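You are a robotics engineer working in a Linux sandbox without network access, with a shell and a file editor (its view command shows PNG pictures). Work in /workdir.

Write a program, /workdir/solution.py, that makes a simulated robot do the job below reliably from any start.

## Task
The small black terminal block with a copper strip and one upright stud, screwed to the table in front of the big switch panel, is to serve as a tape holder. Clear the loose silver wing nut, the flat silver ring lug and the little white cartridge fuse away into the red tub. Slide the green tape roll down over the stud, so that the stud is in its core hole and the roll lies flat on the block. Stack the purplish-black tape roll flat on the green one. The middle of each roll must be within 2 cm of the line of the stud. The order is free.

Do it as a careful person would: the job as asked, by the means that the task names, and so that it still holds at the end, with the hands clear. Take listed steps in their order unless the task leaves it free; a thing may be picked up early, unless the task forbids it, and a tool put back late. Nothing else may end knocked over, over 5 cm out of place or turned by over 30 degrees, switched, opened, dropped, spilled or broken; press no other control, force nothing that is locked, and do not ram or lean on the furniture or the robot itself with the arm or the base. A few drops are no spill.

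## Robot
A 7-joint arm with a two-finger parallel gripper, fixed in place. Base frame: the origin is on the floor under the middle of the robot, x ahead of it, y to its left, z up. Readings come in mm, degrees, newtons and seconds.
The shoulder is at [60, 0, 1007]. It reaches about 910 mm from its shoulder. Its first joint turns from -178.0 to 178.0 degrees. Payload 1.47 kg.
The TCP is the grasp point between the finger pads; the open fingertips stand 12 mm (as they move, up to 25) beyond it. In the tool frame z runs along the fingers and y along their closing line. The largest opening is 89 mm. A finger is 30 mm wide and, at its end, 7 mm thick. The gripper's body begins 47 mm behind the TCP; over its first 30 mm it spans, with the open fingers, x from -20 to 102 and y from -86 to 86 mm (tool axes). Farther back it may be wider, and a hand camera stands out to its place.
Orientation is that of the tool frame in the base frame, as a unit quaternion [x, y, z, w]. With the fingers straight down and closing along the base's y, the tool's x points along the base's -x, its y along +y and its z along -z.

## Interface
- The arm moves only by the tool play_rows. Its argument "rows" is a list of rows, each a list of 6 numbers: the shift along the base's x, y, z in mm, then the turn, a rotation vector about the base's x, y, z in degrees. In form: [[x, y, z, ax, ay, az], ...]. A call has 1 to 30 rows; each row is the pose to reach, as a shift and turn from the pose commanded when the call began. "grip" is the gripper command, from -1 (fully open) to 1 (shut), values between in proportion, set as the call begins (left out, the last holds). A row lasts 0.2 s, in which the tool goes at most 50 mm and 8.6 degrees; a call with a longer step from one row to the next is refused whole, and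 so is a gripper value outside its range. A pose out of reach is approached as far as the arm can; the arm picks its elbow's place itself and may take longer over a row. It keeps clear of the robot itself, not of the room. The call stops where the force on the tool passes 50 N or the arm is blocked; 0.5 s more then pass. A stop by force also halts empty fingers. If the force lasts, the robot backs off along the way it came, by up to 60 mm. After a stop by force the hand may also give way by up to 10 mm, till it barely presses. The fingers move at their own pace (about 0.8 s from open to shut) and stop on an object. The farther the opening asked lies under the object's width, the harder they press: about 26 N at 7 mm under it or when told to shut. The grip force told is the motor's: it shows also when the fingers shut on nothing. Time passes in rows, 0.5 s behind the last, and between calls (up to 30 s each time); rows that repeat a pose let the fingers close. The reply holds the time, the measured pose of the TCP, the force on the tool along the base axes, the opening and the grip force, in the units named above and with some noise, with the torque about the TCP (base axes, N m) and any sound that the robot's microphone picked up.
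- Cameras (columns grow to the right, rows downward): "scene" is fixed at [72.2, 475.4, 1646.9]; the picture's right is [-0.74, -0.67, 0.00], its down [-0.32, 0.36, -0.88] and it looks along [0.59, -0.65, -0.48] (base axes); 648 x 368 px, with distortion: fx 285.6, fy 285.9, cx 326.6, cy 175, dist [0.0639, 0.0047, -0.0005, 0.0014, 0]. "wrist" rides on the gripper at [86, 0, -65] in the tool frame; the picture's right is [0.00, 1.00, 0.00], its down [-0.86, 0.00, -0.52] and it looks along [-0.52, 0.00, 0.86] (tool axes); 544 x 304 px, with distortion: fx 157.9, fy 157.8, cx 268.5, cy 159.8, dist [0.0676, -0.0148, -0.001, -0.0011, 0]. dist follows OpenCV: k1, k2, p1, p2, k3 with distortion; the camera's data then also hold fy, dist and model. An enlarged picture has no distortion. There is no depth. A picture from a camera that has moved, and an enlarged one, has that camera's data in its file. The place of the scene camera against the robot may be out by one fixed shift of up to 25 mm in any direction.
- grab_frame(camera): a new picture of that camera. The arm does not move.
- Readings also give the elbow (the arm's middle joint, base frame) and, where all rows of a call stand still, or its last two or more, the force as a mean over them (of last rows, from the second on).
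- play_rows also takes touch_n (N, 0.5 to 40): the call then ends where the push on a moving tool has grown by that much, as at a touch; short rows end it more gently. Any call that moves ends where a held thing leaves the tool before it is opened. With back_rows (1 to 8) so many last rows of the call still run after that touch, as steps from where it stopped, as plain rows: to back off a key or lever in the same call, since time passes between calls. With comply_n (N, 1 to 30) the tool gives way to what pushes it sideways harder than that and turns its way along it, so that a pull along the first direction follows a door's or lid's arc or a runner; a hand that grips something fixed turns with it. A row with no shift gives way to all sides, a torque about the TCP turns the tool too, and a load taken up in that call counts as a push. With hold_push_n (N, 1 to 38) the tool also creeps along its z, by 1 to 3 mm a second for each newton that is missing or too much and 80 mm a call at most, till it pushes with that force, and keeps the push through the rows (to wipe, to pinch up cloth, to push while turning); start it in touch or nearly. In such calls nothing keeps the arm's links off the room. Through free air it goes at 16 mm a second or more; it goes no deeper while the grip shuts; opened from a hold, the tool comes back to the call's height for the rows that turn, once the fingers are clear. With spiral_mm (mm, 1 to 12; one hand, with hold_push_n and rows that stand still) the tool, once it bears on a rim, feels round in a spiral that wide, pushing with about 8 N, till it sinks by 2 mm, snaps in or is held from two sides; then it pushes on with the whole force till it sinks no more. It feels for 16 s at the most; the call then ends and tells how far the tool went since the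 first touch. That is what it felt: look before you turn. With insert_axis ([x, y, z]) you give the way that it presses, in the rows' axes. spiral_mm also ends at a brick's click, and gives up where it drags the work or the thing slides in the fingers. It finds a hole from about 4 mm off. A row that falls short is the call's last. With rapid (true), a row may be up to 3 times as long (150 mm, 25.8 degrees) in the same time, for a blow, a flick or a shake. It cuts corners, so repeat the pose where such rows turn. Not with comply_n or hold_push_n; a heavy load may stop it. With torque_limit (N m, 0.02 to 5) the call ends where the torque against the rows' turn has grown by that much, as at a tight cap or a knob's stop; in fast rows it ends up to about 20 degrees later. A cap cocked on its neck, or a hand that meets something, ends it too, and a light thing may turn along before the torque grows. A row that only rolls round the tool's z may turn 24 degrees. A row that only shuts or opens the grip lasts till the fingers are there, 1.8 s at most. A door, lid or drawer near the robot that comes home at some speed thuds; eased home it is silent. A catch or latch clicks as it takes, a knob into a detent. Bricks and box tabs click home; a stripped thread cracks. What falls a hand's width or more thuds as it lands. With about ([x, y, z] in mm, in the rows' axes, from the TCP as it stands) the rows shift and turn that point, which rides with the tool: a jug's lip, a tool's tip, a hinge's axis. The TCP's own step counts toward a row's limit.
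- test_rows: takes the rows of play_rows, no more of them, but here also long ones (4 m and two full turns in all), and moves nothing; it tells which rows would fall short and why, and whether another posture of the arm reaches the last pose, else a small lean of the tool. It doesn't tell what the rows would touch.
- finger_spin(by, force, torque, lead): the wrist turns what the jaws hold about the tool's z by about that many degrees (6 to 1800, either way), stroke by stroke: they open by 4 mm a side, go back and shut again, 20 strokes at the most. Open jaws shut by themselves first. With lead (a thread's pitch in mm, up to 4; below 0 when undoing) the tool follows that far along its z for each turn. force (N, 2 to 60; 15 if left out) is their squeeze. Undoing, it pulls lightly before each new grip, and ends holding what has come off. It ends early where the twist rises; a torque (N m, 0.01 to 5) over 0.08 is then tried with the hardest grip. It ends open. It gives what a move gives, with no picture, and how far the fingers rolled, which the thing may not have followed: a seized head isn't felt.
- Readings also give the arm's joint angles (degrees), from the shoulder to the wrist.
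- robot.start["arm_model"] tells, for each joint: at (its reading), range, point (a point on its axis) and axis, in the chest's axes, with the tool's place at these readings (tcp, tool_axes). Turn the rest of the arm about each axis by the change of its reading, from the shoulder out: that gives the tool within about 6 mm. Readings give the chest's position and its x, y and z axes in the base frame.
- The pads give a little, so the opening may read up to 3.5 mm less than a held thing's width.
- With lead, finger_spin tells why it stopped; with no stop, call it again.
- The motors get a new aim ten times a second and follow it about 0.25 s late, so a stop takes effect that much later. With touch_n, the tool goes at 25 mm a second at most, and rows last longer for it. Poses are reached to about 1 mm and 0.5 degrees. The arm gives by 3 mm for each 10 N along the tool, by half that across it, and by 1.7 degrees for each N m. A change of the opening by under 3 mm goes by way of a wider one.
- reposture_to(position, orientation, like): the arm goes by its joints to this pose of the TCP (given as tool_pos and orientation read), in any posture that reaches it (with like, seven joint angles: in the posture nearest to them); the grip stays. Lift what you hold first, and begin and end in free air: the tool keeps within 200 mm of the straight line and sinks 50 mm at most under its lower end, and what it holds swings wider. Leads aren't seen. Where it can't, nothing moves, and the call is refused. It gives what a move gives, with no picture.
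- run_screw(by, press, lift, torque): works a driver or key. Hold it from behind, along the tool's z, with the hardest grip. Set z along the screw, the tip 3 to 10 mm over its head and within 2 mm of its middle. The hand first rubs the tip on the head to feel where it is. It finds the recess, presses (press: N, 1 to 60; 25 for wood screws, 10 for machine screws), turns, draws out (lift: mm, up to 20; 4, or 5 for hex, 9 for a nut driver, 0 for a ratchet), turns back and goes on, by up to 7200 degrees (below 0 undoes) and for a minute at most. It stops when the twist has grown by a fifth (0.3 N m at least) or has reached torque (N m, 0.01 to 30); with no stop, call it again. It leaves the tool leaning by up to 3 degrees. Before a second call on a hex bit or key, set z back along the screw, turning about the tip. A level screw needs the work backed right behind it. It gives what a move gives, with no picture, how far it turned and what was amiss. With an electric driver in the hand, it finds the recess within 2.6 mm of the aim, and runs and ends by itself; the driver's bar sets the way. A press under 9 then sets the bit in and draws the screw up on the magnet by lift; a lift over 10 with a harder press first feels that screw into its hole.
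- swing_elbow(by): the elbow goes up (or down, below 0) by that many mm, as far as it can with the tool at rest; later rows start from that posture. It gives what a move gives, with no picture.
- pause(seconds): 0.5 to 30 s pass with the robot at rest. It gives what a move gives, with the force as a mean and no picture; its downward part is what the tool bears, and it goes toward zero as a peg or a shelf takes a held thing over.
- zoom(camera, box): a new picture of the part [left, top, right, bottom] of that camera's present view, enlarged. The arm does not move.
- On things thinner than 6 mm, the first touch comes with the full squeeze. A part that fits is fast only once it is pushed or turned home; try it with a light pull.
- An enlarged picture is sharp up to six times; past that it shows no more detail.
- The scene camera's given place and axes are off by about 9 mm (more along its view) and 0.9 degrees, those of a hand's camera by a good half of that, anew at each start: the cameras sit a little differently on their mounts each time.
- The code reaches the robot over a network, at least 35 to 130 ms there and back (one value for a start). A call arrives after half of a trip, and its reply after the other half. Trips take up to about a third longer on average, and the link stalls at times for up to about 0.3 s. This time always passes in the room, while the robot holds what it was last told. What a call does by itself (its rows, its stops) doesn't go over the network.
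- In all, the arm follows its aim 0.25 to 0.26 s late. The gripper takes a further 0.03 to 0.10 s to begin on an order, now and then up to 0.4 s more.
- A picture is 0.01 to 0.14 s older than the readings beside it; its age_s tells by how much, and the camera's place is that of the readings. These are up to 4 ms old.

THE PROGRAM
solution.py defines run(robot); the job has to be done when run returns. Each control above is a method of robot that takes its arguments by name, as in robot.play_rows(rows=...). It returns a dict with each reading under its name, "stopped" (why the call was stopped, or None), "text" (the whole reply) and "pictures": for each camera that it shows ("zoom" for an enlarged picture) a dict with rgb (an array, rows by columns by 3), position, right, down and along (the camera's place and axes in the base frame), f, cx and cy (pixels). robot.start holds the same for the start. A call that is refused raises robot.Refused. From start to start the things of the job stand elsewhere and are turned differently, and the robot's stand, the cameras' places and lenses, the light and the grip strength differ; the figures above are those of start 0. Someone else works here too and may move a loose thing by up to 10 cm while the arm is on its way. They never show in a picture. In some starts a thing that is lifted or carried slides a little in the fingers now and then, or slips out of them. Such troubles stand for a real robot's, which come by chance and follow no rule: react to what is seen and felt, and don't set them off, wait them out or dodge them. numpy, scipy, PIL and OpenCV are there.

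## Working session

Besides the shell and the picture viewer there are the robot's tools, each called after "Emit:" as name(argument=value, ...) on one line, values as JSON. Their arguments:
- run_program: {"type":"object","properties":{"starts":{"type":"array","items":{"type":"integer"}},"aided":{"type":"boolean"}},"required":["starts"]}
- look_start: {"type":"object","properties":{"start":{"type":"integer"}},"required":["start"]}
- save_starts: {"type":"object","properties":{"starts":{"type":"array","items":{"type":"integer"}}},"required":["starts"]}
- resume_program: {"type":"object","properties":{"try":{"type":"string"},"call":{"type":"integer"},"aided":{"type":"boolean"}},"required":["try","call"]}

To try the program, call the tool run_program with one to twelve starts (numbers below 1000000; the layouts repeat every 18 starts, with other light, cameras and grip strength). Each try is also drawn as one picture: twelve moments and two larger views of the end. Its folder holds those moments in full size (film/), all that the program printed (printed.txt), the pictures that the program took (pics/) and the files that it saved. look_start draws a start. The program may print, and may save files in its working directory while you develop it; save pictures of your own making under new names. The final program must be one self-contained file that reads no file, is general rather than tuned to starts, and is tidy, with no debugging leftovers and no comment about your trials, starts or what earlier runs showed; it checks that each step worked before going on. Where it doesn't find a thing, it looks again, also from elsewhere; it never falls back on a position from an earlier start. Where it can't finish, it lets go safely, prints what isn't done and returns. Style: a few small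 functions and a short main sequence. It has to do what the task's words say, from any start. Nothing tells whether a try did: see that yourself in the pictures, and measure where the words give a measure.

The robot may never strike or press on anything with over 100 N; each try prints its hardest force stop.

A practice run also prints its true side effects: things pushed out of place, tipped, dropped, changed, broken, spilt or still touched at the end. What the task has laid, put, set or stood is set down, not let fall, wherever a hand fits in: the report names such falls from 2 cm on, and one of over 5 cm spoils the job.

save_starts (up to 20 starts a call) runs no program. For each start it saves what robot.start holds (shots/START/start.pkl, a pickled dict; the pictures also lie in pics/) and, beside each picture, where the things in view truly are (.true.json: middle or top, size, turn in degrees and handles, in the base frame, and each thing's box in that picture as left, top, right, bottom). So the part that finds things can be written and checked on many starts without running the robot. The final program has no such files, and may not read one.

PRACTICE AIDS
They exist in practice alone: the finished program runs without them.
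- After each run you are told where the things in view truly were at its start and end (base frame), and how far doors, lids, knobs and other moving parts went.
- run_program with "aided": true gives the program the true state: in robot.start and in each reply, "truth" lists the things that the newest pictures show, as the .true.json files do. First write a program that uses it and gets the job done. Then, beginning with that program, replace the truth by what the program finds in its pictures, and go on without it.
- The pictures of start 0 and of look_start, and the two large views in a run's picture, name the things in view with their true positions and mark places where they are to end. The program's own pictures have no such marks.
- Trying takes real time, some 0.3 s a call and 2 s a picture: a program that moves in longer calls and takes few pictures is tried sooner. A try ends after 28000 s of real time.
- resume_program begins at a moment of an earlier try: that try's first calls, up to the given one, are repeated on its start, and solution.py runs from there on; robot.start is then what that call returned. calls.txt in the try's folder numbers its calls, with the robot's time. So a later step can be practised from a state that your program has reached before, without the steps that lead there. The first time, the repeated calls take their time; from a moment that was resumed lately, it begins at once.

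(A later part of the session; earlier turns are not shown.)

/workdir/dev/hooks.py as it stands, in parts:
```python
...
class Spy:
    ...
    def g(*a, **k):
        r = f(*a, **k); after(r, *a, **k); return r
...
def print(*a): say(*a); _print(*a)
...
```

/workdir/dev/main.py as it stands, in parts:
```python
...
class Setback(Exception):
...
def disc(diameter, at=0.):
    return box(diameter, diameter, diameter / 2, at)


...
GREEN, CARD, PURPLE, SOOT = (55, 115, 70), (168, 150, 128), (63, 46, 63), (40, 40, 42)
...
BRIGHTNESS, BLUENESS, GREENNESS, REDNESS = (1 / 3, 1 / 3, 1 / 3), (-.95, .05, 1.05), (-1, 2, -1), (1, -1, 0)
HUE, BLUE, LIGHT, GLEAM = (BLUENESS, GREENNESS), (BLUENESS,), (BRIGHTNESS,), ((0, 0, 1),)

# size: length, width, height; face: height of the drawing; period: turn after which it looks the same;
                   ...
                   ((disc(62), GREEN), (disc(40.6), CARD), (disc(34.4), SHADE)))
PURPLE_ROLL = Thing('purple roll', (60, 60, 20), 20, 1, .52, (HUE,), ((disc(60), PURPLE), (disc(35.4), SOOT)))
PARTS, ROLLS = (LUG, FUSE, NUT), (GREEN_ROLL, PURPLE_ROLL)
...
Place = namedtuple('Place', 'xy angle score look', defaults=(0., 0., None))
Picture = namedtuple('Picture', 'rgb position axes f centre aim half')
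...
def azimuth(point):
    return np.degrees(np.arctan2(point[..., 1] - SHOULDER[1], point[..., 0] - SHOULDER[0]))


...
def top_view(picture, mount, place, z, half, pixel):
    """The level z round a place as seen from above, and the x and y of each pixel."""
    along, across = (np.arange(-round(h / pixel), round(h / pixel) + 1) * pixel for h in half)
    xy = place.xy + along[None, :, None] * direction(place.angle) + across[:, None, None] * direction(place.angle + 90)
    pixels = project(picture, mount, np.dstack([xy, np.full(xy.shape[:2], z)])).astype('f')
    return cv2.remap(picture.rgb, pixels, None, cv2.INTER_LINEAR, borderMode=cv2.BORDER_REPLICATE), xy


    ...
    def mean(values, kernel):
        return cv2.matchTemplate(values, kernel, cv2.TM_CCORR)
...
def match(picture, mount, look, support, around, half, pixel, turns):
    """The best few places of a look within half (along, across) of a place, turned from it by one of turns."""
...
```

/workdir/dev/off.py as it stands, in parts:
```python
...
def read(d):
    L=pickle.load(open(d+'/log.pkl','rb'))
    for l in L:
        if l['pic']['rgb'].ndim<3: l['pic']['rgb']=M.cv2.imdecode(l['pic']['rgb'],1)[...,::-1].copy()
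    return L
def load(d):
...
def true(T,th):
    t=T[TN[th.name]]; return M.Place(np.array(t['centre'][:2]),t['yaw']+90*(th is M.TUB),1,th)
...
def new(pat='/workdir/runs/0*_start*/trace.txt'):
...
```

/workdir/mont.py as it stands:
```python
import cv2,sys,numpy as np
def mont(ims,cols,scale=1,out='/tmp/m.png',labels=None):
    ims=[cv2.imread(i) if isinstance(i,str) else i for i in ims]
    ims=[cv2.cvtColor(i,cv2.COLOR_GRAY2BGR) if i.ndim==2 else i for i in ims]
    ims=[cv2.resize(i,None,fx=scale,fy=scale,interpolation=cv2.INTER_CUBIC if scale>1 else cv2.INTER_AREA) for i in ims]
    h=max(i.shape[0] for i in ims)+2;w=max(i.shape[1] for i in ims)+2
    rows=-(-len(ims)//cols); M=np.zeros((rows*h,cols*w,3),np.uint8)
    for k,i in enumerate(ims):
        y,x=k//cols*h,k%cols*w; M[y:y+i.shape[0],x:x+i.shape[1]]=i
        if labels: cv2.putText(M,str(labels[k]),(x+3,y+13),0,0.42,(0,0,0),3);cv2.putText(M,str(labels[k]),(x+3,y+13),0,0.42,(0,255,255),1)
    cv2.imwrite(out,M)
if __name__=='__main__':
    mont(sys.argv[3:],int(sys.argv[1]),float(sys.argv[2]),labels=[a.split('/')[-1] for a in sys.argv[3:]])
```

```bash
cd /workdir; sed -n 330,760p dev/main.py
```

```text
    def covers(self, xy):
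        """Whether xy is in reach and on the free table top."""
        spot = self.from_block(xy) if BLOCK in self.places else np.zeros(2)
        return TABLE_TOP(*spot) < 10 and TRAYS(*spot) > 0 and np.linalg.norm(xy - SHOULDER[:2]) < 860

    def obstacles(self, points, spared):
        """For each fixture and known thing, how far points lie outside its outline, and the height of its top."""
        for shape, height in FIXTURES:
            yield shape(*self.from_block(points)), self.z + height
        for thing in self.places.keys() - {spared}:
            yield self.distance(thing, points), self.support(thing, self.places[thing].xy) + thing.size[2]

    def clearance(self, points, spared):
        """How much bare table there is round points."""
        gaps = [gap for gap, _ in self.obstacles(points, spared)]
        return np.min([-TABLE_TOP(*self.from_block(points)), *gaps], 0)

    def support(self, thing, xy):
        """The height of what the thing rests on when it is at xy."""
        below = [other for other in (BLOCK, GREEN_ROLL) if other in self.places and thing not in (other, BLOCK)]
        return self.z + sum(other.size[2] for other in below if self.distance(other, xy) < 0)

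    def look(self, xy, kind):
        """A picture from straight above xy, or from as near there as the arm reaches."""
        camera = np.r_[xy, self.z + kind[0]]
        for pitch in range(20, 50, 5):
            rotation = attitude(azimuth(xy), pitch)
            if in_reach(camera - rotation.apply(self.arm.camera_seat), rotation):
                break
        else:
            camera[:2] -= 80 * direction(azimuth(xy))
        return self.arm.photograph(camera, rotation, np.r_[xy, self.z], kind[1])

    def survey(self):
        """Pictures of all that is in reach. Every other time they are taken from places in between."""
        self.surveys += 1
        span, near, far = (96, 410, 670) if self.surveys % 2 else (81, 450, 630)
        fan = np.linspace(-span, span, 7) * (-1 if azimuth(self.arm.position) > 0 else 1)
        stations = [(near, angle) for angle in fan] + [(far, angle) for angle in fan[::-1]]
        return [self.look(SHOULDER[:2] + radius * direction(angle), WIDE) for radius, angle in stations]

    def rate(self, thing, place):
        """The place with its score lowered where a look-alike is likelier than the thing."""
        others = self.places.keys() - {thing} if thing in PARTS else []
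        within = [other for other in others if self.distance(other, place.xy) < 0]
        fallen = place.look is not thing
        if TUB in within or not self.covers(place.xy) or fallen and self.clearance(place.xy, thing) < 9:
            return place._replace(score=-1)
        return place._replace(score=place.score - .2) if within else place

    def sightings(self, thing, pictures):
        """Rough places where the thing may be, the likeliest first."""
        found, fallen = [], FALLEN.get(thing, []) if thing in self.handled else []
        for picture, look in product(pictures, [thing] + fallen):
            support = self.support(thing, picture.aim) if picture.half == CLOSE[1] else self.z
            found += match(picture, self.mount, look, support, Place(picture.aim, azimuth(picture.aim)),
                           np.multiply((.9, 1.4), picture.half), 1.25 if thing in PARTS else 2.5,
                           range(0, look.period, 10))
        return sorted((self.rate(thing, place) for place in found), key=lambda place: -place.score)

    def inspect(self, thing, xy):
        """The exact place of the thing if it lies near xy, else None."""
        for _ in range(3):
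            self.picture = self.look(xy, CLOSE)
            place = self.sightings(thing, [self.picture])[0]
            place = self.rate(thing, refine(self.picture, self.mount, self.support(thing, xy), place))
            centred = np.linalg.norm(place.xy - xy) < 12
            if place.score < (0 if centred else -.12):
                return None
            if centred:
                self.places[thing] = place
                return place
            xy = place.xy

    def search(self, thing, pictures):
        """Inspects the likeliest places in the pictures until one holds the thing."""
        likely = []
        for place in self.sightings(thing, pictures):
            if place.score > -.2 and all(np.linalg.norm(place.xy - xy) > 25 for xy in likely):
                likely.append(place.xy)
        return next(filter(None, (self.inspect(thing, xy) for xy in likely[:6])), None)

    def find(self, thing):
        """Looks where the thing last was, then round about there, then everywhere."""
        last = self.places.get(thing)
        place = last and (self.inspect(thing, last.xy) or self.search(thing, [self.look(last.xy, WIDE)]))
        if not place:
            self.places.pop(thing, None)
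        return place or self.search(thing, self.survey())

    def locate(self, thing):
        place = self.find(thing)
        if not place:
            raise Setback(f'the {thing.name} is not to be seen')
        return place

    def tub_floor(self):
        """A map of the tub's floor: 1 where it is bare and red, less where parts lie."""
        tub = self.locate(TUB)
        red = tone(top_view(self.picture, self.mount, tub, self.z + 8, (37, 20), .5)[0], REDNESS)
        return cv2.GaussianBlur(red / np.median(red), None, 1.5)


# ---------------------------------------------------------------- choosing poses of the hand

def fingertips(thing):
    """The middle between the fingertips, in tool axes, when they hold the thing."""
    return (21. if thing in ROLLS else 25.1) * UP


def finger_points(opening):
    """Points on the fingers, in tool axes from the middle between the fingertips."""
    pad, back = np.linspace(-15, 15, 5), (-8.5, 0, 8.5)
    rows = (pad, 0, 0), (pad, 7, 0), (back, 13, 9), (pad, 7, 34), (back, 13, 34)
    return np.array([(x, side * (opening / 2 + out), -up) for side in (-1, 1) for xs, out, up in rows for x in xs])


def hand_points(opening):
    """The fingers' points with those under the knuckles, the camera and the back of the hand."""
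    knuckle = 58 + opening / 3
    corners = (-15, knuckle, 62), (15, knuckle, 62), (75, 45, 86), (102, 45, 86), (-45, 30, 100)
    return np.vstack([finger_points(opening), [(x, side * y, -up) for side in (-1, 1) for x, y, up in corners]])


def turned(rotations, points):
    return np.einsum('nij,pj->npi', rotations.as_matrix(), points)


def crowding(table, points, thing):
    """For each set of points, how deep it reaches into all but that thing, with a margin."""
    return sum((5 - np.maximum(distance, points[..., 2] - top)).max(1).clip(0)
               for distance, top in table.obstacles(points, thing))


def choose(table, thing, tips, rotations, costs, opening):
    """Of several poses of the fingertips, the index of the cheapest that is in reach and clear of other things."""
    positions = tips - rotations.apply(fingertips(thing))
    wrist_turns = abs((heading_of(rotations) - azimuth(tips) + 180) % 360 - 180)
    fits = (wrist_turns < 140) & in_reach(positions, rotations) & in_reach(positions + CARRY * UP, rotations)
    if not fits.any():
        raise Setback(f'the {thing.name} is out of reach')
    points = tips[:, None] + turned(rotations, hand_points(opening))
    costs = costs + .03 * wrist_turns + 5 * crowding(table, points, thing)
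    for miss, side in product(table.misses, (-1, 1)):
        fingers = tips + rotations.apply([0, side * opening / 2, 0])
        costs += 12 * np.exp(-np.linalg.norm(fingers - miss, axis=1) / 12)
    return int(np.argmin(np.where(fits, costs, np.inf)))


def part_grasps(grip, place):
    """Places of the fingertips, attitudes, costs and openings for gripping a part at one of its spots."""
    flip, skew, pitch, roll, spot = np.array(list(product(
        (0, 180), range(-24, 25, 8), grip.pitches, range(-10, 11, 5), grip.spots))).T
    heading = place.angle + flip + skew
    xy = place.xy + spot[:, None] * direction(place.angle) + grip.lead * np.sign(pitch)[:, None] * direction(heading)
    costs = .2 * abs(pitch) + 1.2 * abs(roll) + .5 * abs(skew) + [grip.spots[at] for at in spot]
    return xy, attitude(heading, pitch, roll), costs, grip.width + 11 + .3 * abs(skew)


def roll_grasps(grip, place, stud):
    """The same for a roll, with the hand leaning as far as it must to reach over the stud."""
    heading, pitch = np.array(list(product(range(0, 360, 10), grip.pitches))).T
    at_stud = attitude(azimuth(stud), pitch)
    reaches = in_reach(stud + (CARRY + 8) * UP - at_stud.apply(fingertips(place.look)), at_stud)
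    costs = .2 * pitch + np.where(reaches, 0, 1000)
    return np.tile(place.xy, (len(pitch), 1)), attitude(heading, pitch), costs, np.full(len(pitch), 82.)


def plan_hold(table, thing, place):
    """The best way to grip the thing, with its two ends in tool axes from the fingertips."""
    grip, support = GRIPS[place.look], table.support(thing, place.xy)
    stud = np.r_[table.places[BLOCK].xy, table.z]
    xy, rotations, costs, openings = roll_grasps(grip, place, stud) if thing in ROLLS else part_grasps(grip, place)
    tips = np.c_[xy, support + grip.gap - turned(rotations, finger_points(openings.min()))[..., 2].min(1)]
    best = choose(table, thing, tips, rotations, costs, openings.min())
    rotation = rotations[best]
    ends = np.r_[place.xy, support] + np.outer([-.5, .5], np.r_[thing.size[0] * direction(heading_of(rotation)), 0])
    return Hold(thing, tips[best] - rotation.apply(fingertips(thing)), rotation, openings[best],
                rotation.inv().apply(ends - tips[best]) * [1, 0, 1])


def tub_entry(table, tub, ends, opening):
    """The pose in which fingers and part hang in the middle of the tub, just over what may lie in it."""
    flip, pitch, roll = np.array(list(product((0, 180), range(-20, 36, 5), range(-12, 13, 3)))).T
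    rotations = attitude(tub.angle + flip, pitch, roll)
    points = turned(rotations, np.vstack([ends, finger_points(opening)]))
    along, across = in_frame(points, Place(0, tub.angle))
    room = np.minimum(38 - np.ptp(along, axis=1) / 2, 21 - np.ptp(across, axis=1) / 2)
    xy = tub.xy - sum((span.max(1) + span.min(1))[:, None] / 2 * direction(tub.angle + turn)
                      for span, turn in ((along, 0), (across, 90)))
    tips = np.c_[xy, table.z + 12 - points[..., 2].min(1)]
    costs = 4 * (4 - room).clip(0) + .3 * np.ptp(points[:, :2, 2], axis=1) + .3 * abs(roll)
    best = choose(table, TUB, tips, rotations, costs, opening)
    return tips[best] - rotations[best].apply(fingertips(TUB)), rotations[best]


def waypoint(table, goal):
    """The pose by way of which the load gets to goal over bare table, where it can be picked up again if it slips."""
    arm = table.arm
    start, end = to_polar(arm.aim, arm.rotation), to_polar(np.r_[goal, arm.aim[2]], arm.rotation)
    swings = np.linspace(min(start[1], end[1]) - 15, max(start[1], end[1]) + 15, 30)
    vias = np.array([[radius, swing, *start[2:]] for radius in range(380, 800, 20) for swing in swings])
    vias = np.vstack([start, vias[in_reach(*from_polar(vias))]])
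    arcs = np.concatenate([np.linspace(start, vias, 20), np.linspace(vias, end, 20)])
    paths = SHOULDER[:2] + arcs[..., :1] * direction(arcs[..., 1])
    risks = 1 + 10 * np.exp(-table.clearance(paths, arm.hold.thing).clip(-15) / 15)
    best = np.argmin((risks[1:] * np.linalg.norm(np.diff(paths, axis=0), axis=2)).sum(0))
    return [poses[int(best)] for poses in from_polar(vias)]


# ---------------------------------------------------------------- the steps

def feel_height(table):
    """Finds the table's height by a light touch on the block's copper strip."""
    arm, block = table.arm, table.locate(BLOCK)
    outward = block.angle - 90 * np.sign(in_frame(SHOULDER, block)[1])
    rotation, spot = attitude(outward, 20), block.xy + 22 * direction(block.angle) - 4 * direction(outward)
    position = np.r_[spot, table.z + BLOCK.size[2]] - rotation.apply(fingertips(BLOCK) - [15, 0, 0])
    arm.move(position + 50 * UP, rotation)
    arm.grip(0)
    height = arm.feel_down(position - 15 * UP)
    arm.move(position + 50 * UP)
    arm.grip(OPEN)
    if height < 2:
        raise Setback('the fingers did not meet the block')
    table.z += height - 15


def calibrate(table):
    """Finds the camera's true seat and the stud's place from four views of the stud's top."""
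    block = table.places[BLOCK]
    z, outward, views = table.z + STUD.face, azimuth(block.xy), []
    for turn, back, height, lean in ((0, 0, 200, 20), (80, 80, 200, 20), (0, 150, 220, 35), (-80, 80, 200, 20)):
        rotation = attitude(outward, lean) * Rotation.from_euler('z', -turn, degrees=True)
        camera = np.r_[block.xy - back * direction(outward), table.z + height]
        picture = table.arm.photograph(camera, rotation, np.r_[block.xy, z], 50)
        seen = match(picture, np.zeros(6), STUD, table.z, block, (16, 16), .25, [0])[0]
        views.append((picture, project(picture, np.zeros(6), np.r_[seen.xy, z])))

    def misfit(x):
        errors = [(project(picture, x[:6], np.r_[x[6:], z]) - pixel) / picture.f for picture, pixel in views]
        return np.r_[np.ravel(errors) / .0015, x[:3] / 4, x[3:6] / .35]
    fit = least_squares(misfit, np.r_[np.zeros(6), block.xy])
    if abs(fit.fun).max() > 5:
        raise Setback('the views of the stud disagree')
    table.mount, table.places[BLOCK] = fit.x[:6], block._replace(xy=fit.x[6:])


def explore(table):
    """Finds the block exactly and the other things roughly."""
    table.arm.unwind(table.z + 240)
    table.places.clear()
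    pictures = table.survey()
    table.places[BLOCK] = table.sightings(BLOCK, pictures)[0]
    feel_height(table)
    calibrate(table)
    for thing in (TUB, *ROLLS, *PARTS):
        table.places[thing] = table.sightings(thing, pictures)[0]


def pick_up(table, thing):
    """Grips the thing and lifts it. For flat parts the fingertips go down until they touch the table."""
    arm, place = table.arm, table.locate(thing)
    grip, hold = GRIPS[place.look], plan_hold(table, thing, place)
    table.handled.add(thing)
    arm.move(hold.position + CARRY * UP, hold.rotation)
    arm.grip(hold.opening)
    arm.feel_down(hold.position - (0 if grip.gap else 5) * UP)
    blocked = arm.position[2] > hold.position[2] + 4
    if not blocked:
        arm.grip(0)
    if blocked or not .6 * grip.width < arm.opening < grip.width + 5:
        fingers = fingertips(thing) + np.outer([-.5, .5], [0, hold.opening, 0])
        table.misses += list(hold.position + hold.rotation.apply(fingers))
        arm.grip(hold.opening)
        raise Setback(f'the fingers did not get hold of the {thing.name}')
    arm.hold = hold._replace(position=arm.position)
    arm.move(hold.position + CARRY * UP, step=12)
    return arm.hold


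def rise(table):
    position = table.arm.position
    table.arm.move(np.r_[position[:2], max(position[2] + 15, table.z + CARRY + 35)], step=15)


def let_go(table, opening):
    """Notes where the held thing is left, opens the fingers that far and draws them up."""
    arm, position = table.arm, table.arm.position
    if arm.hold:
        table.places[arm.hold.thing] = Place((position + arm.rotation.apply(fingertips(arm.hold.thing)))[:2])
        arm.hold = None
    arm.grip(opening)
    rise(table)
    arm.grip(OPEN)
    if arm.opening < OPEN / 2 and opening > 0:      # the tub has come up on the fingers
        arm.feel_down(position)
        let_go(table, opening - 4)


def recover(table):
    """Frees the hand after a setback. What it still holds is set down where it came from."""
    arm, hold = table.arm, table.arm.hold
    if hold and arm.opening > 1:
        rise(table)
        arm.move(hold.position + CARRY * UP, hold.rotation)
        arm.feel_down(hold.position)
        let_go(table, hold.opening)
    else:
        let_go(table, arm.opening)


def stow(table, part):
    """Sets a part down in the tub, unless it has slipped into it on the try before."""
    arm, floor = table.arm, table.tub_floor()
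    if changed(floor, table.floor_before.get(part, floor)) and not table.find(part):
        return
    hold = pick_up(table, part)
    table.floor_before = {part: floor}
    opening = max(arm.opening + 3.3, 11)
    arm.move(*waypoint(table, table.places[TUB].xy))
    position, rotation = tub_entry(table, table.locate(TUB), hold.ends, opening)
    arm.move(position + (CARRY - 10) * UP, rotation)
    if arm.feel_down(position) > 11:
        raise Setback(f'the {part.name} did not go down into the tub')
    let_go(table, opening)
    if not changed(table.tub_floor(), floor):
        raise Setback(f'the {part.name} does not show in the tub')
    del table.places[part]


def on_block(table, roll):
    return roll in table.places and table.distance(BLOCK, table.places[roll].xy) < 0


def seated(table, roll):
    """Whether the roll is seen with its middle on the line of the stud."""
    stud = table.places[BLOCK].xy
    place = on_block(table, roll) and table.inspect(roll, stud)
    return place and np.linalg.norm(place.xy - stud) < 7


def stack(table, roll):
    """Sets a roll down flat on the line of the stud: the green one on the block, the purple one on the green."""
    if any(seated(table, top) for top in ROLLS[ROLLS.index(roll):]):
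        return
    if roll is PURPLE_ROLL and not on_block(table, roll):
        stack(table, GREEN_ROLL)
    arm, stud, hold = table.arm, table.places[BLOCK].xy, pick_up(table, roll)
    rotation = Rotation.from_euler('z', azimuth(stud) - heading_of(hold.rotation), degrees=True) * hold.rotation
    lift = table.support(roll, stud) - table.support(roll, table.places[roll].xy)
    position = np.r_[stud - rotation.apply(fingertips(roll))[:2], hold.position[2] + lift]
    arm.move(*waypoint(table, stud))
    arm.move(np.r_[position[:2], arm.aim[2]], rotation)
    if not 1 < arm.feel_down(position - 8 * UP) < 26:
        raise Setback(f'the {roll.name} did not come down on its seat')
    let_go(table, hold.opening)
    if not seated(table, roll):
        raise Setback(f'the {roll.name} is off the line of the stud')


def withdraw(table):
    """Leaves the hand high over the tub."""
    table.look(table.locate(TUB).xy, WIDE)


def attempt(table, step, *arguments):
    try:
        step(table, *arguments)
        return True
    except (Setback, table.arm.robot.Refused) as setback:
        print('Setback:', setback)
        return False


def persist(table, step, *arguments):
    """Tries a step until it works, with the hand freed after each setback. False if it never does."""
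    for _ in range(TRIES):
        if attempt(table, step, *arguments):
            return True
        for _ in range(TRIES):
            if attempt(table, recover):
                break
    return False


def run(robot):
    table = Table(Arm(robot))
    jobs = [(stow, part) for part in PARTS] + [(stack, roll) for roll in ROLLS]
    if persist(table, explore):
        for _ in range(ROUNDS):
            jobs = [job for job in jobs if not persist(table, *job)]
        attempt(table, withdraw)
    for step, thing in jobs:
        print(f'Not done: {step.__name__} the {thing.name}')
```

```bash
cd /workdir/dev; cat tp.py; echo ------; cat off.py; echo ------; cat hooks.py; echo -----; cat summ.py; ls ../runs | tail -40
```

```text
from off import *
ims=[];lab=[]
for f in sorted(glob.glob('../runs/0[23]*_start*/log.pkl')):
    L=read(f[:-8]); seen=0
    for i,l in enumerate(L):
        T={x['name']:x for x in l['truth'] or []}; r=T.get('tape roll')
        if l.get('thing')=='purple roll' and r and r['centre'][2]>975 and l['pic']['half']<100 and seen<1+2*('033_start68' in f):
            p=M.Picture(**l['pic']); c=M.Place(np.array(r['centre'][:2]),M.azimuth(p.aim)); seen+=1
            b=M.match(p,l['mount'],M.PURPLE_ROLL,l['z']+33.5,c,(3,3),.6,[0])[0]
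            ims.append(M.top_view(p,l['mount'],c,l['z']+53.5,(45,45),.6)[0][...,::-1].copy()); lab.append('%s %.2f'%(f.split('/')[2][-2:],b.score+b.look.sure))
mont(ims,8,1,labels=lab)
------
import sys,pickle,glob,numpy as np,importlib
sys.path.insert(0,'/workdir')
import main as M
from mont import mont
np.set_printoptions(precision=2,suppress=True,linewidth=200)
TN = {'ring lug': 'ring lug', 'fuse': 'cartridge fuse', 'wing nut': 'wing nut', 'tub': 'dead cell tub', 'terminal block': 'terminal post', 'green roll': 'insulating tape', 'purple roll': 'tape roll'}
THINGS=[M.BLOCK,M.TUB,M.GREEN_ROLL,M.PURPLE_ROLL,M.LUG,M.FUSE,M.NUT]
def read(d):
    L=pickle.load(open(d+'/log.pkl','rb'))
    for l in L:
        if l['pic']['rgb'].ndim<3: l['pic']['rgb']=M.cv2.imdecode(l['pic']['rgb'],1)[...,::-1].copy()
    return L
def load(d):
    L=read(d)
    k=next(i for i,l in enumerate(L) if l.get('thing')=='terminal block')
    S=L[k-14:k]; T={}
    for l in S:
        for t in l['truth'] or []: T[t['name']]=t
    l=next(l for l in L[k+5:] if 'mount' in l)
    t=M.Table(None); t.mount,t.z=l['mount'],l['z']
    return t,[M.Picture(**s['pic']) for s in S],T,L
def true(T,th):
    t=T[TN[th.name]]; return M.Place(np.array(t['centre'][:2]),t['yaw']+90*(th is M.TUB),1,th)
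def old():
    E=pickle.load(open('/workdir/dev/E.pkl','rb')); out=[]
    for f,(e,sh) in E.items():
        D=pickle.load(open(f if f.startswith('/') else '/workdir/dev/'+f,'rb')); t=M.Table(None); t.mount=e; T=D['truth']
        def pic(l,aim,half):
            p=l['pic']; return M.Picture(p['rgb'],p['position']-sh,np.array([p['right'],p['down'],p['along']]).T,p['f'],np.array([p['cx'],p['cy']]),np.array(aim[:2],float),half)
        C={th:[pic(l,T[l['tag']]['centre'],65) for l in D['log'] if l['tag']==TN[th.name]] for th in THINGS}
        out.append((f.split('/')[-2],t,C,T))
    return out
def new(pat='/workdir/runs/0*_start*/trace.txt'):
    out=[]
    for f in sorted(glob.glob(pat)):
        d=f[:-10]
        if int(d.split('/')[-1][:3])<11: continue
        try: t,P,T,L=load(d)
        except Exception: continue
        if len(P)<14 or any(TN[th.name] not in T for th in THINGS): continue
        C={}
        for th in THINGS:
            C[th]=[]
            for l in L:
                tt={x['name']:x for x in l['truth'] or []}.get(TN[th.name])
                if l.get('thing')==th.name and tt and l['pic']['half']<100 and np.linalg.norm(np.subtract(tt['centre'][:2],T[TN[th.name]]['centre'][:2]))<2 and np.linalg.norm(l['pic']['aim']-tt['centre'][:2])<30: C[th].append(M.Picture(**l['pic']))
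        C['tray']=[M.Picture(**l['pic']) for l in L if l.get('tray')]
        out.append((d.split('/')[-1],t,C,T,P))
    return out
def inview(pic,xy):
    a,b=M.in_frame(xy,M.Place(pic.aim,M.azimuth(pic.aim))); return abs(a)<.9*pic.half and abs(b)<1.4*pic.half
------


# ======== development hooks
import pickle, time, traceback
np.set_printoptions(precision=1, suppress=True, linewidth=200)
TN = {'ring lug': 'ring lug', 'fuse': 'cartridge fuse', 'wing nut': 'wing nut', 'tub': 'dead cell tub', 'terminal block': 'terminal post', 'green roll': 'insulating tape', 'purple roll': 'tape roll'}
wrap = lambda a: (a + 180) % 360 - 180
def sc(p): return p.score + (p.look.sure if p.look else 0)
LOG, TRUTH, LINES = [], {}, []
def say(*a): LINES.append(' '.join(str(x) for x in a))
class Spy:
    def __init__(s, r): s.r, s.start, s.Refused, s.n = r, r.start, r.Refused, 0
    def __getattr__(s, name):
        def call(**k):
            out = getattr(s.r, name)(**k); s.n += 1
            for t in out.get('truth', []): TRUTH[t['name']] = t
            s.truth = out.get('truth')
            if out.get('stopped') and 'by as much as was asked' not in out['stopped']: say('   !! call', s.n, out['stopped'][:80], out.get('tool_pos'))
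            snd = [l for l in out.get('text', '').split('\n') if 'sound' in l or 'hear' in l]
            if snd: say('   ~~ call', s.n, snd)
            return out
        return call
def hook(owner, name, after):
    f = owner[name] if isinstance(owner, dict) else getattr(owner, name)
    def g(*a, **k):
        r = f(*a, **k); after(r, *a, **k); return r
    owner.__setitem__(name, g) if isinstance(owner, dict) else setattr(owner, name, g)
def err(th, p):
    t = TRUTH.get(TN[th.name])
    if not t or p is None: return ''
    per = 180 if th is NUT else th.period
    return 'err %s %.0f z%s tilt%s' % (p.xy - t['centre'][:2], wrap((p.angle - t['yaw'] - 90 * (th is TUB)) * 360 / per) * per / 360, t['centre'][2], t.get('tilt'))
hook(Arm, 'photograph', lambda r, a, *x: LOG.append(dict(pic=r._asdict(), truth=a.robot.truth, call=a.robot.n, w=a.opening)))
def _ins(r, t, th, xy):
    LOG[-1].update(thing=th.name, place=r and (sc(r), r.xy, r.angle), mount=t.mount, z=t.z)
    say('  [%d p%d] inspect' % (t.arm.robot.n, len(LOG) - 1), th.name, xy, '->', r and ('%.2f' % sc(r), str(r.xy), round(float(r.angle))), err(th, r), r and {NUT_ON_SIDE: 'SIDE', NUT_ANY_WAY_UP: 'ANY', LUG_ON_EDGE: 'EDGE'}.get(r.look, ''))
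hook(Table, 'inspect', _ins)
hook(globals(), 'calibrate', lambda r, t: say('calib', t.mount, 'z %.1f' % t.z, err(BLOCK, t.places[BLOCK])))
def _sg(r, t, th, ps):
    if ps[0].half > 100:
        o = next((p for p in r if np.linalg.norm(p.xy - r[0].xy) > 30), r[-1])
        say('  sight', len(ps), th.name, '%.2f' % sc(r[0]), r[0].xy, err(th, r[0]), 'next %.2f' % sc(o), o.xy)
hook(Table, 'sightings', _sg)
hook(Table, 'tub_floor', lambda r, t: LOG[-1].update(contents=0))
hook(globals(), 'changed', lambda r, f, e: say('  changed', min((abs(f - o) > .35).sum() for o in (e, e[::-1, ::-1]))))
hook(Arm, 'feel_down', lambda r, a, p: say('  [%d] feel %.1f' % (a.robot.n, r), a.position - p, 'w', a.opening))
hook(Arm, 'grip', lambda r, a, w: w == 0 and say('  shut', a.opening, a.reading['grip_force'], a.position))
hook(globals(), 'choose', lambda r, t, th, tips, rot, costs, o: say('  choose', th.name, tips[r], 'hpr', rot[r].as_euler('ZYX', degrees=True) * [1, -1, 1], 'az %.0f' % azimuth(tips[r]), 'cost %.1f' % costs[r], 'crowd %.1f' % crowding(t, (tips[r] + rot[r].apply(hand_points(o)))[None], th)[0]))
def _ex(r, t):
    if not EXTRA: return
    b = t.places[BLOCK]; side = np.sign(in_frame(SHOULDER, b)[1])
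    for behind, left in ((0, -180), (0, -320)):
        xy = b.xy + side * left * direction(b.angle) - side * behind * direction(b.angle + 90)
        pic = t.look(xy, CLOSE); LOG[-1].update(tray=1)
        say('  tray', *['%s %.2f' % (th.name, sc(t.rate(th, refine(pic, t.mount, t.z, t.sightings(th, [pic])[0])))) for th in (LUG, FUSE, NUT, GREEN_ROLL, PURPLE_ROLL)])
EXTRA = False
hook(globals(), 'explore', _ex)
ERR = []
hook(Arm, 'move', lambda r, a, p, *x, **k: ERR.append(np.r_[a.position - p, a.reading['joint angles'], a.reading['elbow'][2], bool(k.get('touch_n'))]))
_run, _print = run, print
def print(*a): say(*a); _print(*a)
def run(robot):
    t0 = time.process_time()
    try: _run(Spy(robot))
    except Exception: print(traceback.format_exc())
    say('END', [(k, TRUTH[k]['centre'], TRUTH[k].get('tilt')) for k in TN.values() if k in TRUTH])
    e = np.array(ERR); say('move err rms', np.sqrt((e[e[:, -1] == 0, :3] ** 2).mean(0)), 'joints', e[:, 3:11].min(0), e[:, 3:11].max(0))
    say('cpu %.0f' % (time.process_time() - t0))
    open('trace.txt', 'w').write('\n'.join(LINES) + '\n'); pickle.dump([dict(l, pic=dict(l['pic'], rgb=cv2.imencode('.jpg', l['pic']['rgb'][..., ::-1], [1, 97, cv2.IMWRITE_JPEG_SAMPLING_FACTOR, cv2.IMWRITE_JPEG_SAMPLING_FACTOR_444])[1])) for l in LOG], open('log.pkl', 'wb'))
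-----
import sys,re,glob
for d in sys.argv[1:]:
    T=open(d+'/trace.txt').read().split('\n'); print('==',d.split('/')[-1])
    fe=[0];sc={};er={};si=[];ch=[];gr=[]
    for l in T:
        m=re.search(r"inspect ([a-z ]+) \[.*-> \('([\d.]+)'.*?\)(?: err \[ *(\S+) +(\S+) *\] (\S+))?",l)
        if m:
            sc[m[1]]=min(sc.get(m[1],9),float(m[2]))
            if m[3]: er[m[1]]=max(er.get(m[1],0),round((float(m[3])**2+float(m[4])**2)**.5,1))
            if m[5] and abs(float(m[5]))>4: print('   ANGLE',l)
        m=re.search(r"sight 14 ([a-z ]+) ([\d.]+) .*next ([\d.]+)",l)
        if m and len(si)<7: si.append('%s %s/%s'%(m[1].split()[-1][:4] if 'roll' not in m[1] else m[1][:4],m[2][1:],m[3][1:]))
        if 'changed' in l: ch.append(l.split()[-1])
        m=re.search(r"choose ([a-z ]+) .*hpr \[ *(\S+) +(\S+) +(\S+) *\] az (\S+) cost (\S+) crowd (\S+)",l)
        if m: gr.append('%s(%d,%d,%d%s)'%(m[1][:4],(float(m[2])-float(m[5])+180)%360-180,round(float(m[3])),round(float(m[4])%360-180),'' if m[7]=='0.0' else ' c'+m[7]))
        if re.search('Setback|!!|~~|Not done|Error|-> None',l): print('  ',l.strip()[:170])
        m=re.search(r"feel \S+ \[ *(\S+) +(\S+) ",l)
        if m: fe.append((float(m[1])**2+float(m[2])**2)**.5)
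    print('   sight',*si); print('   close',*['%s %.2f/%s'%(k[:6],v,er.get(k,'')) for k,v in sc.items()]); print("   feel max %.1f"%max(fe),"changed",*ch,'|',*gr)
020_start30
020_start31
020_start33
021_start36
021_start37
021_start41
022_start42
022_start47
022_start58
023_start49
023_start53
023_start58
024_start54
024_start55
024_start56
024_start57
025_start44
025_start45
025_start48
025_start54
025_start55
025_start59
026_start48
027_start48
028_start48
029_start57
030_start45
030_start54
030_start55
030_start59
031_start45
031_start54
031_start55
031_start59
032_start60
032_start70
033_start61
033_start62
033_start64
033_start68
```

```bash
cd /workdir/dev; cat > tp2.py <<'EOF'
from off import *
import sys
# collect close pictures with truth
D=[]
for f in sorted(glob.glob('../runs/0[123]*_start*/log.pkl')):
    try: L=read(f[:-8])
    except Exception as e: continue
    for i,l in enumerate(L):
        if 'mount' not in l or l['pic']['half']>100 or not l.get('truth'): continue
        T={x['name']:x for x in l['truth']}; r=T.get('tape roll'); g=T.get('insulating tape'); b=T.get('terminal post')
        try: p=M.Picture(**l['pic'])
        except Exception: continue
        near=lambda t,d: t and np.linalg.norm(np.subtract(t['centre'][:2],p.aim))<d
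        if near(r,25): kind='stack' if r['centre'][2]>975 else 'table'; z=r['centre'][2]-10
        elif not near(r,140):
            kind='false_green_on' if near(g,25) and g['centre'][2]>958 else 'false_green' if near(g,25) else 'false_block' if near(b,25) else 'false_'+l['thing']
            z=l['z']+(33.5 if kind=='false_green_on' else 14.5 if kind=='false_block' else 0)
        else: continue
        D.append((f.split('/')[2],kind,p,l['mount'],z,r))
from collections import Counter
print(Counter(d[1] for d in D))
import random; random.seed(0)
K={}
for d in D: K.setdefault(d[1],[]).append(d)
S=[d for k,v in K.items() for d in (v if k in('stack','false_green_on') else random.sample(v,min(len(v),30)))]
pickle.dump([(a,k,p._asdict()|{'rgb':M.cv2.imencode('.png',p.rgb)[1]},m,z,r) for a,k,p,m,z,r in S],open('/tmp/purple.pkl','wb'))
print(len(S), S[0][2].rgb.shape)
EOF
python3 tp2.py; ls -la /tmp/purple.pkl; nproc
```

```text
2Traceback (most recent call last):
  File "/workdir/dev/tp2.py", line 16, in <module>
    kind='false_green_on' if near(g,25) and g['centre'][2]>958 else 'false_green' if near(g,25) else 'false_block' if near(b,25) else 'false_'+l['thing']
                                                                                                                                               ~^^^^^^^^^
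KeyError: 'thing'
ls: cannot access '/tmp/purple.pkl': No such file or directory
```

```bash
cd /workdir/dev; sed -i "s/'false_'+l\['thing'\]/'false_'+l.get('thing','x')/" tp2.py; python3 tp2.py; ls -la /tmp/purple.pkl
```

```text
Counter({'false_tub': 274, 'false_green_on': 72, 'false_x': 63, 'false_fuse': 43, 'false_wing nut': 40, 'false_ring lug': 39, 'table': 38, 'stack': 38, 'false_block': 36, 'false_green': 27})
347 (307, 544, 3)
-rw-r--r-- 1 agent agent 62082729 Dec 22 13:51 /tmp/purple.pkl
```

```bash
cd /workdir/dev; cat > tp3.py <<'EOF'
from off import *
D=[(a,k,M.Picture(**(p|{'rgb':M.cv2.imdecode(p['rgb'],1)})),m,z,r) for a,k,p,m,z,r in pickle.load(open('/tmp/purple.pkl','rb'))]
# radial colour profiles on the stack
rs=np.arange(0,38,2)
for a,k,p,m,z,r in [d for d in D if d[1]=='stack'][-8:]+[d for d in D if d[1]=='table'][-3:]:
    v,xy=M.top_view(p,m,M.Place(np.array(r['centre'][:2]),0),z+20,(40,40),.5)
    rr=np.linalg.norm(xy-r['centre'][:2],axis=2)
    print(a,k,' '.join('%d:%d,%d,%d'%(q,*v[(rr>=q)&(rr<q+2)].mean(0)) for q in rs[2::]))
P=M.PURPLE_ROLL
V={'now':P,
   'green':P._replace(tones=((M.GREENNESS,),)),
   'hue+light':P._replace(tones=(M.HUE,M.LIGHT)),
   'brown':P._replace(drawing=((M.disc(60),M.PURPLE),(M.disc(35.4),(46,40,40)))),
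   'blueish':P._replace(tones=(((-.3,-1,1.3),M.BLUENESS),)),
   'b-g':P._replace(tones=(((0,-1,1),),)),
   'b-g,blue':P._replace(tones=(((0,-1,1),M.BLUENESS),)),
}
for n,look in V.items():
    R={}
    for a,k,p,m,z,r in D:
        if k.startswith('false'):
            b=M.match(p,m,look,z,M.Place(p.aim,M.azimuth(p.aim)),np.multiply((.9,1.4),p.half),2.5,[0])[0]
        else: b=M.Place(np.array(r['centre'][:2]),M.azimuth(p.aim))
        b=M.match(p,m,look,z,b,(3,3),.6,[0])[0]
        R.setdefault(k,[]).append(b.score+look.sure)
    print(n,' '.join('%s %.2f/%.2f'%(k.replace('false_','F'),(max(v) if 'false' in k else min(v)),np.median(v)) for k,v in sorted(R.items())))
EOF
python3 tp3.py
```

```text
033_start62 stack 4:50,39,30 6:47,35,24 8:32,23,16 10:19,13,8 12:16,13,8 14:28,23,17 16:43,34,30 18:38,30,38 20:40,32,44 22:41,33,45 24:42,34,46 26:43,34,46 28:46,40,49 30:78,81,81 32:97,103,101 34:107,114,111 36:129,135,130
033_start64 stack 4:28,18,9 6:31,20,11 8:20,12,7 10:11,6,3 12:9,5,3 14:14,10,6 16:31,23,19 18:25,17,21 20:28,19,25 22:29,20,26 24:30,21,27 26:32,22,28 28:34,24,29 30:64,60,56 32:80,78,71 34:93,91,81 36:108,105,94
033_start68 stack 4:39,26,21 6:35,22,14 8:24,15,9 10:13,8,4 12:10,6,4 14:24,13,9 16:45,17,15 18:37,25,32 20:36,26,35 22:37,26,35 24:37,26,35 26:37,26,35 28:43,33,39 30:81,77,73 32:91,87,83 34:103,100,95 36:126,122,114
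033_start68 stack 4:43,30,24 6:38,24,16 8:27,17,11 10:15,9,5 12:12,7,4 14:27,16,11 16:50,21,17 18:41,27,36 20:41,29,39 22:41,29,39 24:41,29,39 26:41,30,39 28:45,34,41 30:88,83,80 32:98,94,91 34:109,106,101 36:136,132,123
033_start68 stack 4:38,25,19 6:37,23,15 8:23,14,8 10:13,8,4 12:10,6,4 14:24,13,9 16:45,18,15 18:37,25,32 20:37,26,35 22:37,26,35 24:37,26,35 26:37,26,35 28:44,34,40 30:80,76,72 32:90,87,83 34:101,98,94 36:124,120,112
033_start68 stack 4:38,24,16 6:40,25,17 8:23,14,9 10:13,8,4 12:10,6,3 14:23,11,8 16:47,20,16 18:40,26,34 20:39,27,37 22:39,27,37 24:39,28,37 26:39,28,37 28:47,37,43 30:83,78,74 32:90,88,85 34:100,98,93 36:127,123,115
033_start68 stack 4:35,23,18 6:32,19,12 8:21,12,7 10:11,6,4 12:9,5,3 14:22,12,8 16:40,15,12 18:33,21,28 20:32,23,31 22:32,23,31 24:33,23,31 26:33,23,31 28:38,28,34 30:73,69,66 32:82,79,75 34:92,90,85 36:114,110,103
033_start68 stack 4:36,22,15 6:34,22,14 8:25,15,9 10:13,8,4 12:11,7,4 14:16,7,5 16:43,17,15 18:36,24,32 20:36,25,34 22:36,25,34 24:36,25,34 26:36,26,34 28:42,32,38 30:81,77,73 32:85,83,81 34:99,96,91 36:124,120,112
031_start54 table 4:37,37,37 6:37,37,37 8:34,35,35 10:27,27,27 12:24,24,23 14:24,24,22 16:49,47,47 18:50,38,47 20:51,38,48 22:51,38,48 24:51,38,48 26:51,38,48 28:57,47,53 30:109,108,101 32:122,122,114 34:134,134,126 36:147,147,139
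033_start61 table 4:45,39,38 6:45,40,38 8:42,37,35 10:31,27,26 12:26,23,21 14:32,28,24 16:62,53,49 18:67,46,51 20:66,44,52 22:66,44,52 24:66,44,52 26:66,44,52 28:73,52,56 30:131,115,102 32:149,133,117 34:162,145,128 36:176,158,141
032_start70 table 4:35,35,38 6:35,35,38 8:34,34,36 10:27,27,29 12:29,29,29 14:30,30,29 16:55,53,54 18:59,45,56 20:61,46,59 22:62,46,59 24:62,46,59 26:62,46,59 28:65,53,61 30:116,116,112 32:129,131,126 34:137,140,135 36:147,149,146
now Fblock 0.08/0.07 Ffuse 0.26/0.10 Fgreen 0.20/0.19 Fgreen_on 0.20/0.18 Fring lug 0.36/0.10 Ftub 0.37/0.31 Fwing nut 0.23/0.08 Fx 0.21/0.09 stack 0.51/0.69 table 0.88/0.91
green Fblock 0.17/0.13 Ffuse 0.26/0.17 Fgreen 0.21/0.19 Fgreen_on 0.21/0.19 Fring lug 0.43/0.14 Ftub 0.47/0.40 Fwing nut 0.25/0.12 Fx 0.25/0.12 stack 0.73/0.91 table 0.90/0.92
hue+light Fblock 0.32/0.30 Ffuse 0.32/0.25 Fgreen 0.30/0.29 Fgreen_on 0.31/0.30 Fring lug 0.49/0.23 Ftub 0.49/0.44 Fwing nut 0.28/0.22 Fx 0.32/0.22 stack 0.61/0.70 table 0.77/0.85
brown Fblock 0.18/0.16 Ffuse 0.24/0.19 Fgreen 0.21/0.20 Fgreen_on 0.21/0.19 Fring lug 0.39/0.13 Ftub 0.38/0.32 Fwing nut 0.24/0.10 Fx 0.23/0.11 stack 0.65/0.80 table 0.87/0.89
blueish Fblock 0.19/0.16 Ffuse 0.23/0.20 Fgreen 0.26/0.22 Fgreen_on 0.24/0.19 Fring lug 0.20/0.15 Ftub 0.16/0.13 Fwing nut 0.26/0.14 Fx 0.20/0.15 stack 0.50/0.56 table 0.75/0.80
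b-g Fblock 0.33/0.29 Ffuse 0.31/0.27 Fgreen 0.27/0.24 Fgreen_on 0.31/0.22 Fring lug 0.35/0.24 Ftub 0.24/0.18 Fwing nut 0.28/0.20 Fx 0.27/0.22 stack 0.75/0.79 table 0.85/0.87
b-g,blue Fblock 0.17/0.14 Ffuse 0.23/0.18 Fgreen 0.23/0.21 Fgreen_on 0.22/0.19 Fring lug 0.20/0.13 Ftub 0.21/0.17 Fwing nut 0.25/0.11 Fx 0.21/0.12 stack 0.49/0.58 table 0.78/0.84
```

```bash
cd /workdir/dev; cat > tp4.py <<'EOF'
from off import *
P0=M.PURPLE_ROLL
V={'now':P0,'b-g':P0._replace(tones=(((0,-1,1),),)),'green+b-g':P0._replace(tones=(((0,-1,1),),(M.GREENNESS,))),'joint':P0._replace(tones=(((0,-1,1),M.GREENNESS),))}
R={n:[] for n in V}
for name,t,C,T,P in new():
    tr=true(T,P0)
    for n,look in V.items():
        found=[]
        for p in P: found+=M.match(p,t.mount,look,t.z,M.Place(p.aim,M.azimuth(p.aim)),np.multiply((.9,1.4),p.half),2.5,[0])
        a=max([f.score for f in found if np.linalg.norm(f.xy-tr.xy)<15],default=-9)+look.sure
        b=max([f.score for f in found if np.linalg.norm(f.xy-tr.xy)>40],default=-9)+look.sure
        e=np.nan
        if C[P0]:
            p=C[P0][0]; s=M.match(p,t.mount,look,t.z,M.Place(p.aim,M.azimuth(p.aim)),np.multiply((.9,1.4),p.half),2.5,[0])[0]
            s=M.match(p,t.mount,look,t.z,s,(3,3),.6,[0])[0]; e=np.linalg.norm(s.xy-tr.xy)
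        R[n].append((a,b,a-b,e))
for n,v in R.items():
    v=np.array(v); print(n,len(v),'true min %.2f false max %.2f gap min %.2f err max %.1f mean %.1f'%(v[:,0].min(),v[:,1].max(),v[:,2].min(),np.nanmax(v[:,3]),np.nanmean(v[:,3])))
EOF
python3 tp4.py
sed -i "s/^V={'now':P,/V={'now':P,'green+b-g':P._replace(tones=(((0,-1,1),),(M.GREENNESS,))),'joint':P._replace(tones=(((0,-1,1),M.GREENNESS),)),/" tp3.py; python3 tp3.py | grep -E '^(green\+|joint|b-g )'
```

```text
now 36 true min 0.77 false max 0.45 gap min 0.35 err max 1.1 mean 0.5
b-g 36 true min 0.80 false max 0.47 gap min 0.38 err max 1.3 mean 0.6
green+b-g 36 true min 0.80 false max 0.34 gap min 0.49 err max 1.1 mean 0.5
joint 36 true min 0.80 false max 0.46 gap min 0.39 err max 1.1 mean 0.5
green+b-g Fblock 0.24/0.21 Ffuse 0.27/0.21 Fgreen 0.24/0.21 Fgreen_on 0.23/0.20 Fring lug 0.27/0.19 Ftub 0.26/0.19 Fwing nut 0.25/0.15 Fx 0.22/0.16 stack 0.76/0.85 table 0.88/0.89
joint Fblock 0.20/0.17 Ffuse 0.26/0.17 Fgreen 0.22/0.20 Fgreen_on 0.21/0.20 Fring lug 0.37/0.17 Ftub 0.39/0.34 Fwing nut 0.24/0.15 Fx 0.22/0.13 stack 0.73/0.86 table 0.89/0.91
b-g Fblock 0.33/0.29 Ffuse 0.31/0.27 Fgreen 0.27/0.24 Fgreen_on 0.31/0.22 Fring lug 0.35/0.24 Ftub 0.24/0.18 Fwing nut 0.28/0.20 Fx 0.27/0.22 stack 0.75/0.79 table 0.85/0.87
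```

```bash
cd /workdir/dev; cp main.py main_v4.py; python3 - <<'EOF'
s=open('main.py').read()
s=s.replace("""HUE, BLUE, LIGHT, GLEAM = (BLUENESS, GREENNESS), (BLUENESS,), (BRIGHTNESS,), ((0, 0, 1),)
""","""HUE, BLUE, LIGHT = (BLUENESS, GREENNESS), (BLUENESS,), (BRIGHTNESS,)
LEAF, VIOLET, GLEAM = (GREENNESS,), ((0, -1, 1),), ((0, 0, 1),)
""")
s=s.replace("20, 1, .52, (HUE,), ((disc(60), PURPLE)","20, 1, .55, (LEAF, VIOLET), ((disc(60), PURPLE)")
open('main.py','w').write(s)
EOF
awk 'length>120' main.py; cd ..; python3 dev/summ.py runs/03[23]_start* runs/02[0-3]_start* | grep -E '==|close'
```

```text
== 032_start60
   close termin 0.78/2.3 tub 0.89/1.1 ring l 0.86/1.0 fuse 0.69/0.1 wing n 0.89/0.4 green  0.87/0.4 purple 0.66/0.9
== 032_start70
   close termin 0.78/1.9 tub 0.76/0.9 ring l 0.88/1.3 fuse 0.73/0.7 wing n 0.85/0.4 green  0.88/0.9 purple 0.71/0.9
== 033_start61
   close termin 0.80/4.1 tub 0.90/0.6 ring l 0.90/0.3 fuse 0.81/0.7 wing n 0.90/0.6 green  0.75/1.5 purple 0.70/0.8
== 033_start62
   close termin 0.78/5.8 tub 0.83/0.5 ring l 0.88/0.4 fuse 0.79/0.3 wing n 0.88/0.1 green  0.88/0.5 purple 0.70/0.6
== 033_start64
   close termin 0.78/2.5 tub 0.81/0.7 ring l 0.86/0.4 fuse 0.75/0.2 wing n 0.87/0.4 green  0.88/0.7 purple 0.73/0.7
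== 033_start68
   close termin 0.76/8.6 tub 0.90/0.6 ring l 0.85/0.4 fuse 0.72/0.3 wing n 0.86/0.4 green  0.88/0.7 purple 0.52/1.0
== 020_start22
   close termin 0.67/1.8 tub 0.87/0.9 ring l 0.87/0.8 fuse 0.81/0.6 wing n 0.88/0.4 green  0.89/0.8 purple 0.71/0.4
== 020_start26
   close termin 0.81/4.6 tub 0.78/1.3 ring l 0.90/0.6 fuse 0.80/0.3 wing n 0.90/0.3 green  0.89/0.5 purple 0.70/0.8
== 020_start27
   close termin 0.78/6.4 tub 0.71/0.8 ring l 0.91/0.4 fuse 0.69/0.6 wing n 0.88/0.4 green  0.88/0.6 purple 0.71/0.6
== 020_start29
   close termin 0.72/2.0 tub 0.88/0.9 ring l 0.81/1.0 fuse 0.68/0.1 wing n 0.88/0.6 green  0.88/0.6 purple 0.67/1.0
== 020_start30
   close termin 0.75/2.5 tub 0.85/0.7 ring l 0.86/0.5 fuse 0.65/0.9 wing n 0.86/0.4 green  0.87/0.4 purple 0.69/0.3
== 020_start31
   close termin 0.71/4.6 tub 0.89/0.7 ring l 0.90/0.2 fuse 0.75/0.3 wing n 0.89/0.4 green  0.88/0.7 purple 0.72/0.7
== 020_start33
   close termin 0.79/0.8 tub 0.90/0.7 ring l 0.87/0.2 fuse 0.71/0.5 wing n 0.88/0.1 green  0.88/0.9 purple 0.71/0.4
== 021_start36
   close termin 0.81/5.9 wing n 0.91/0.2
== 021_start37
   close termin 0.64/5.5 wing n 0.90/1.3
== 021_start41
   close termin 0.77/4.6 wing n 0.90/0.1
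== 022_start42
   close termin 0.74/2.7 tub 0.91/0.8 ring l 0.91/0.4 fuse 0.71/0.9 wing n 0.91/0.2 green  0.88/0.6 purple 0.67/0.3
== 022_start47
   close termin 0.81/5.3 tub 0.90/0.5 ring l 0.92/0.4 fuse 0.71/0.3 wing n 0.89/0.4 green  0.88/0.7 purple 0.70/0.4
== 022_start58
   close termin 0.78/1.7 tub 0.89/0.8 ring l 0.82/0.3 fuse 0.78/0.4 wing n 0.87/0.2 green  0.88/0.8 purple 0.69/0.6
== 023_start49
   close termin 0.76/1.8 tub 0.91/0.7 ring l 0.91/0.3 fuse 0.78/0.4 wing n 0.90/0.6 green  0.88/0.8 purple 0.70/0.9
== 023_start53
   close termin 0.81/6.2 tub 0.85/0.9 ring l 0.91/0.5 fuse 0.82/0.2 wing n 0.90/0.5 green  0.89/0.6 purple 0.68/0.9
== 023_start58
   close termin 0.78/1.7 tub 0.89/0.7 ring l 0.82/0.3 fuse 0.78/0.8 wing n 0.87/0.2 green  0.87/0.9 purple 0.70/0.6
```

```bash
cd /workdir/dev; cat main.py hooks.py > ../solution.py; python3 -c "
import sys; sys.path.insert(0,'/workdir'); import solution; print(solution.PURPLE_ROLL[:6])"; python3 -m pyflakes main.py 2>&1 | head
```

```text
('purple roll', (60, 60, 20), 20, 1, 0.55, (((-1, 2, -1),), ((0, -1, 1),)))
python3.13: No module named pyflakes
```

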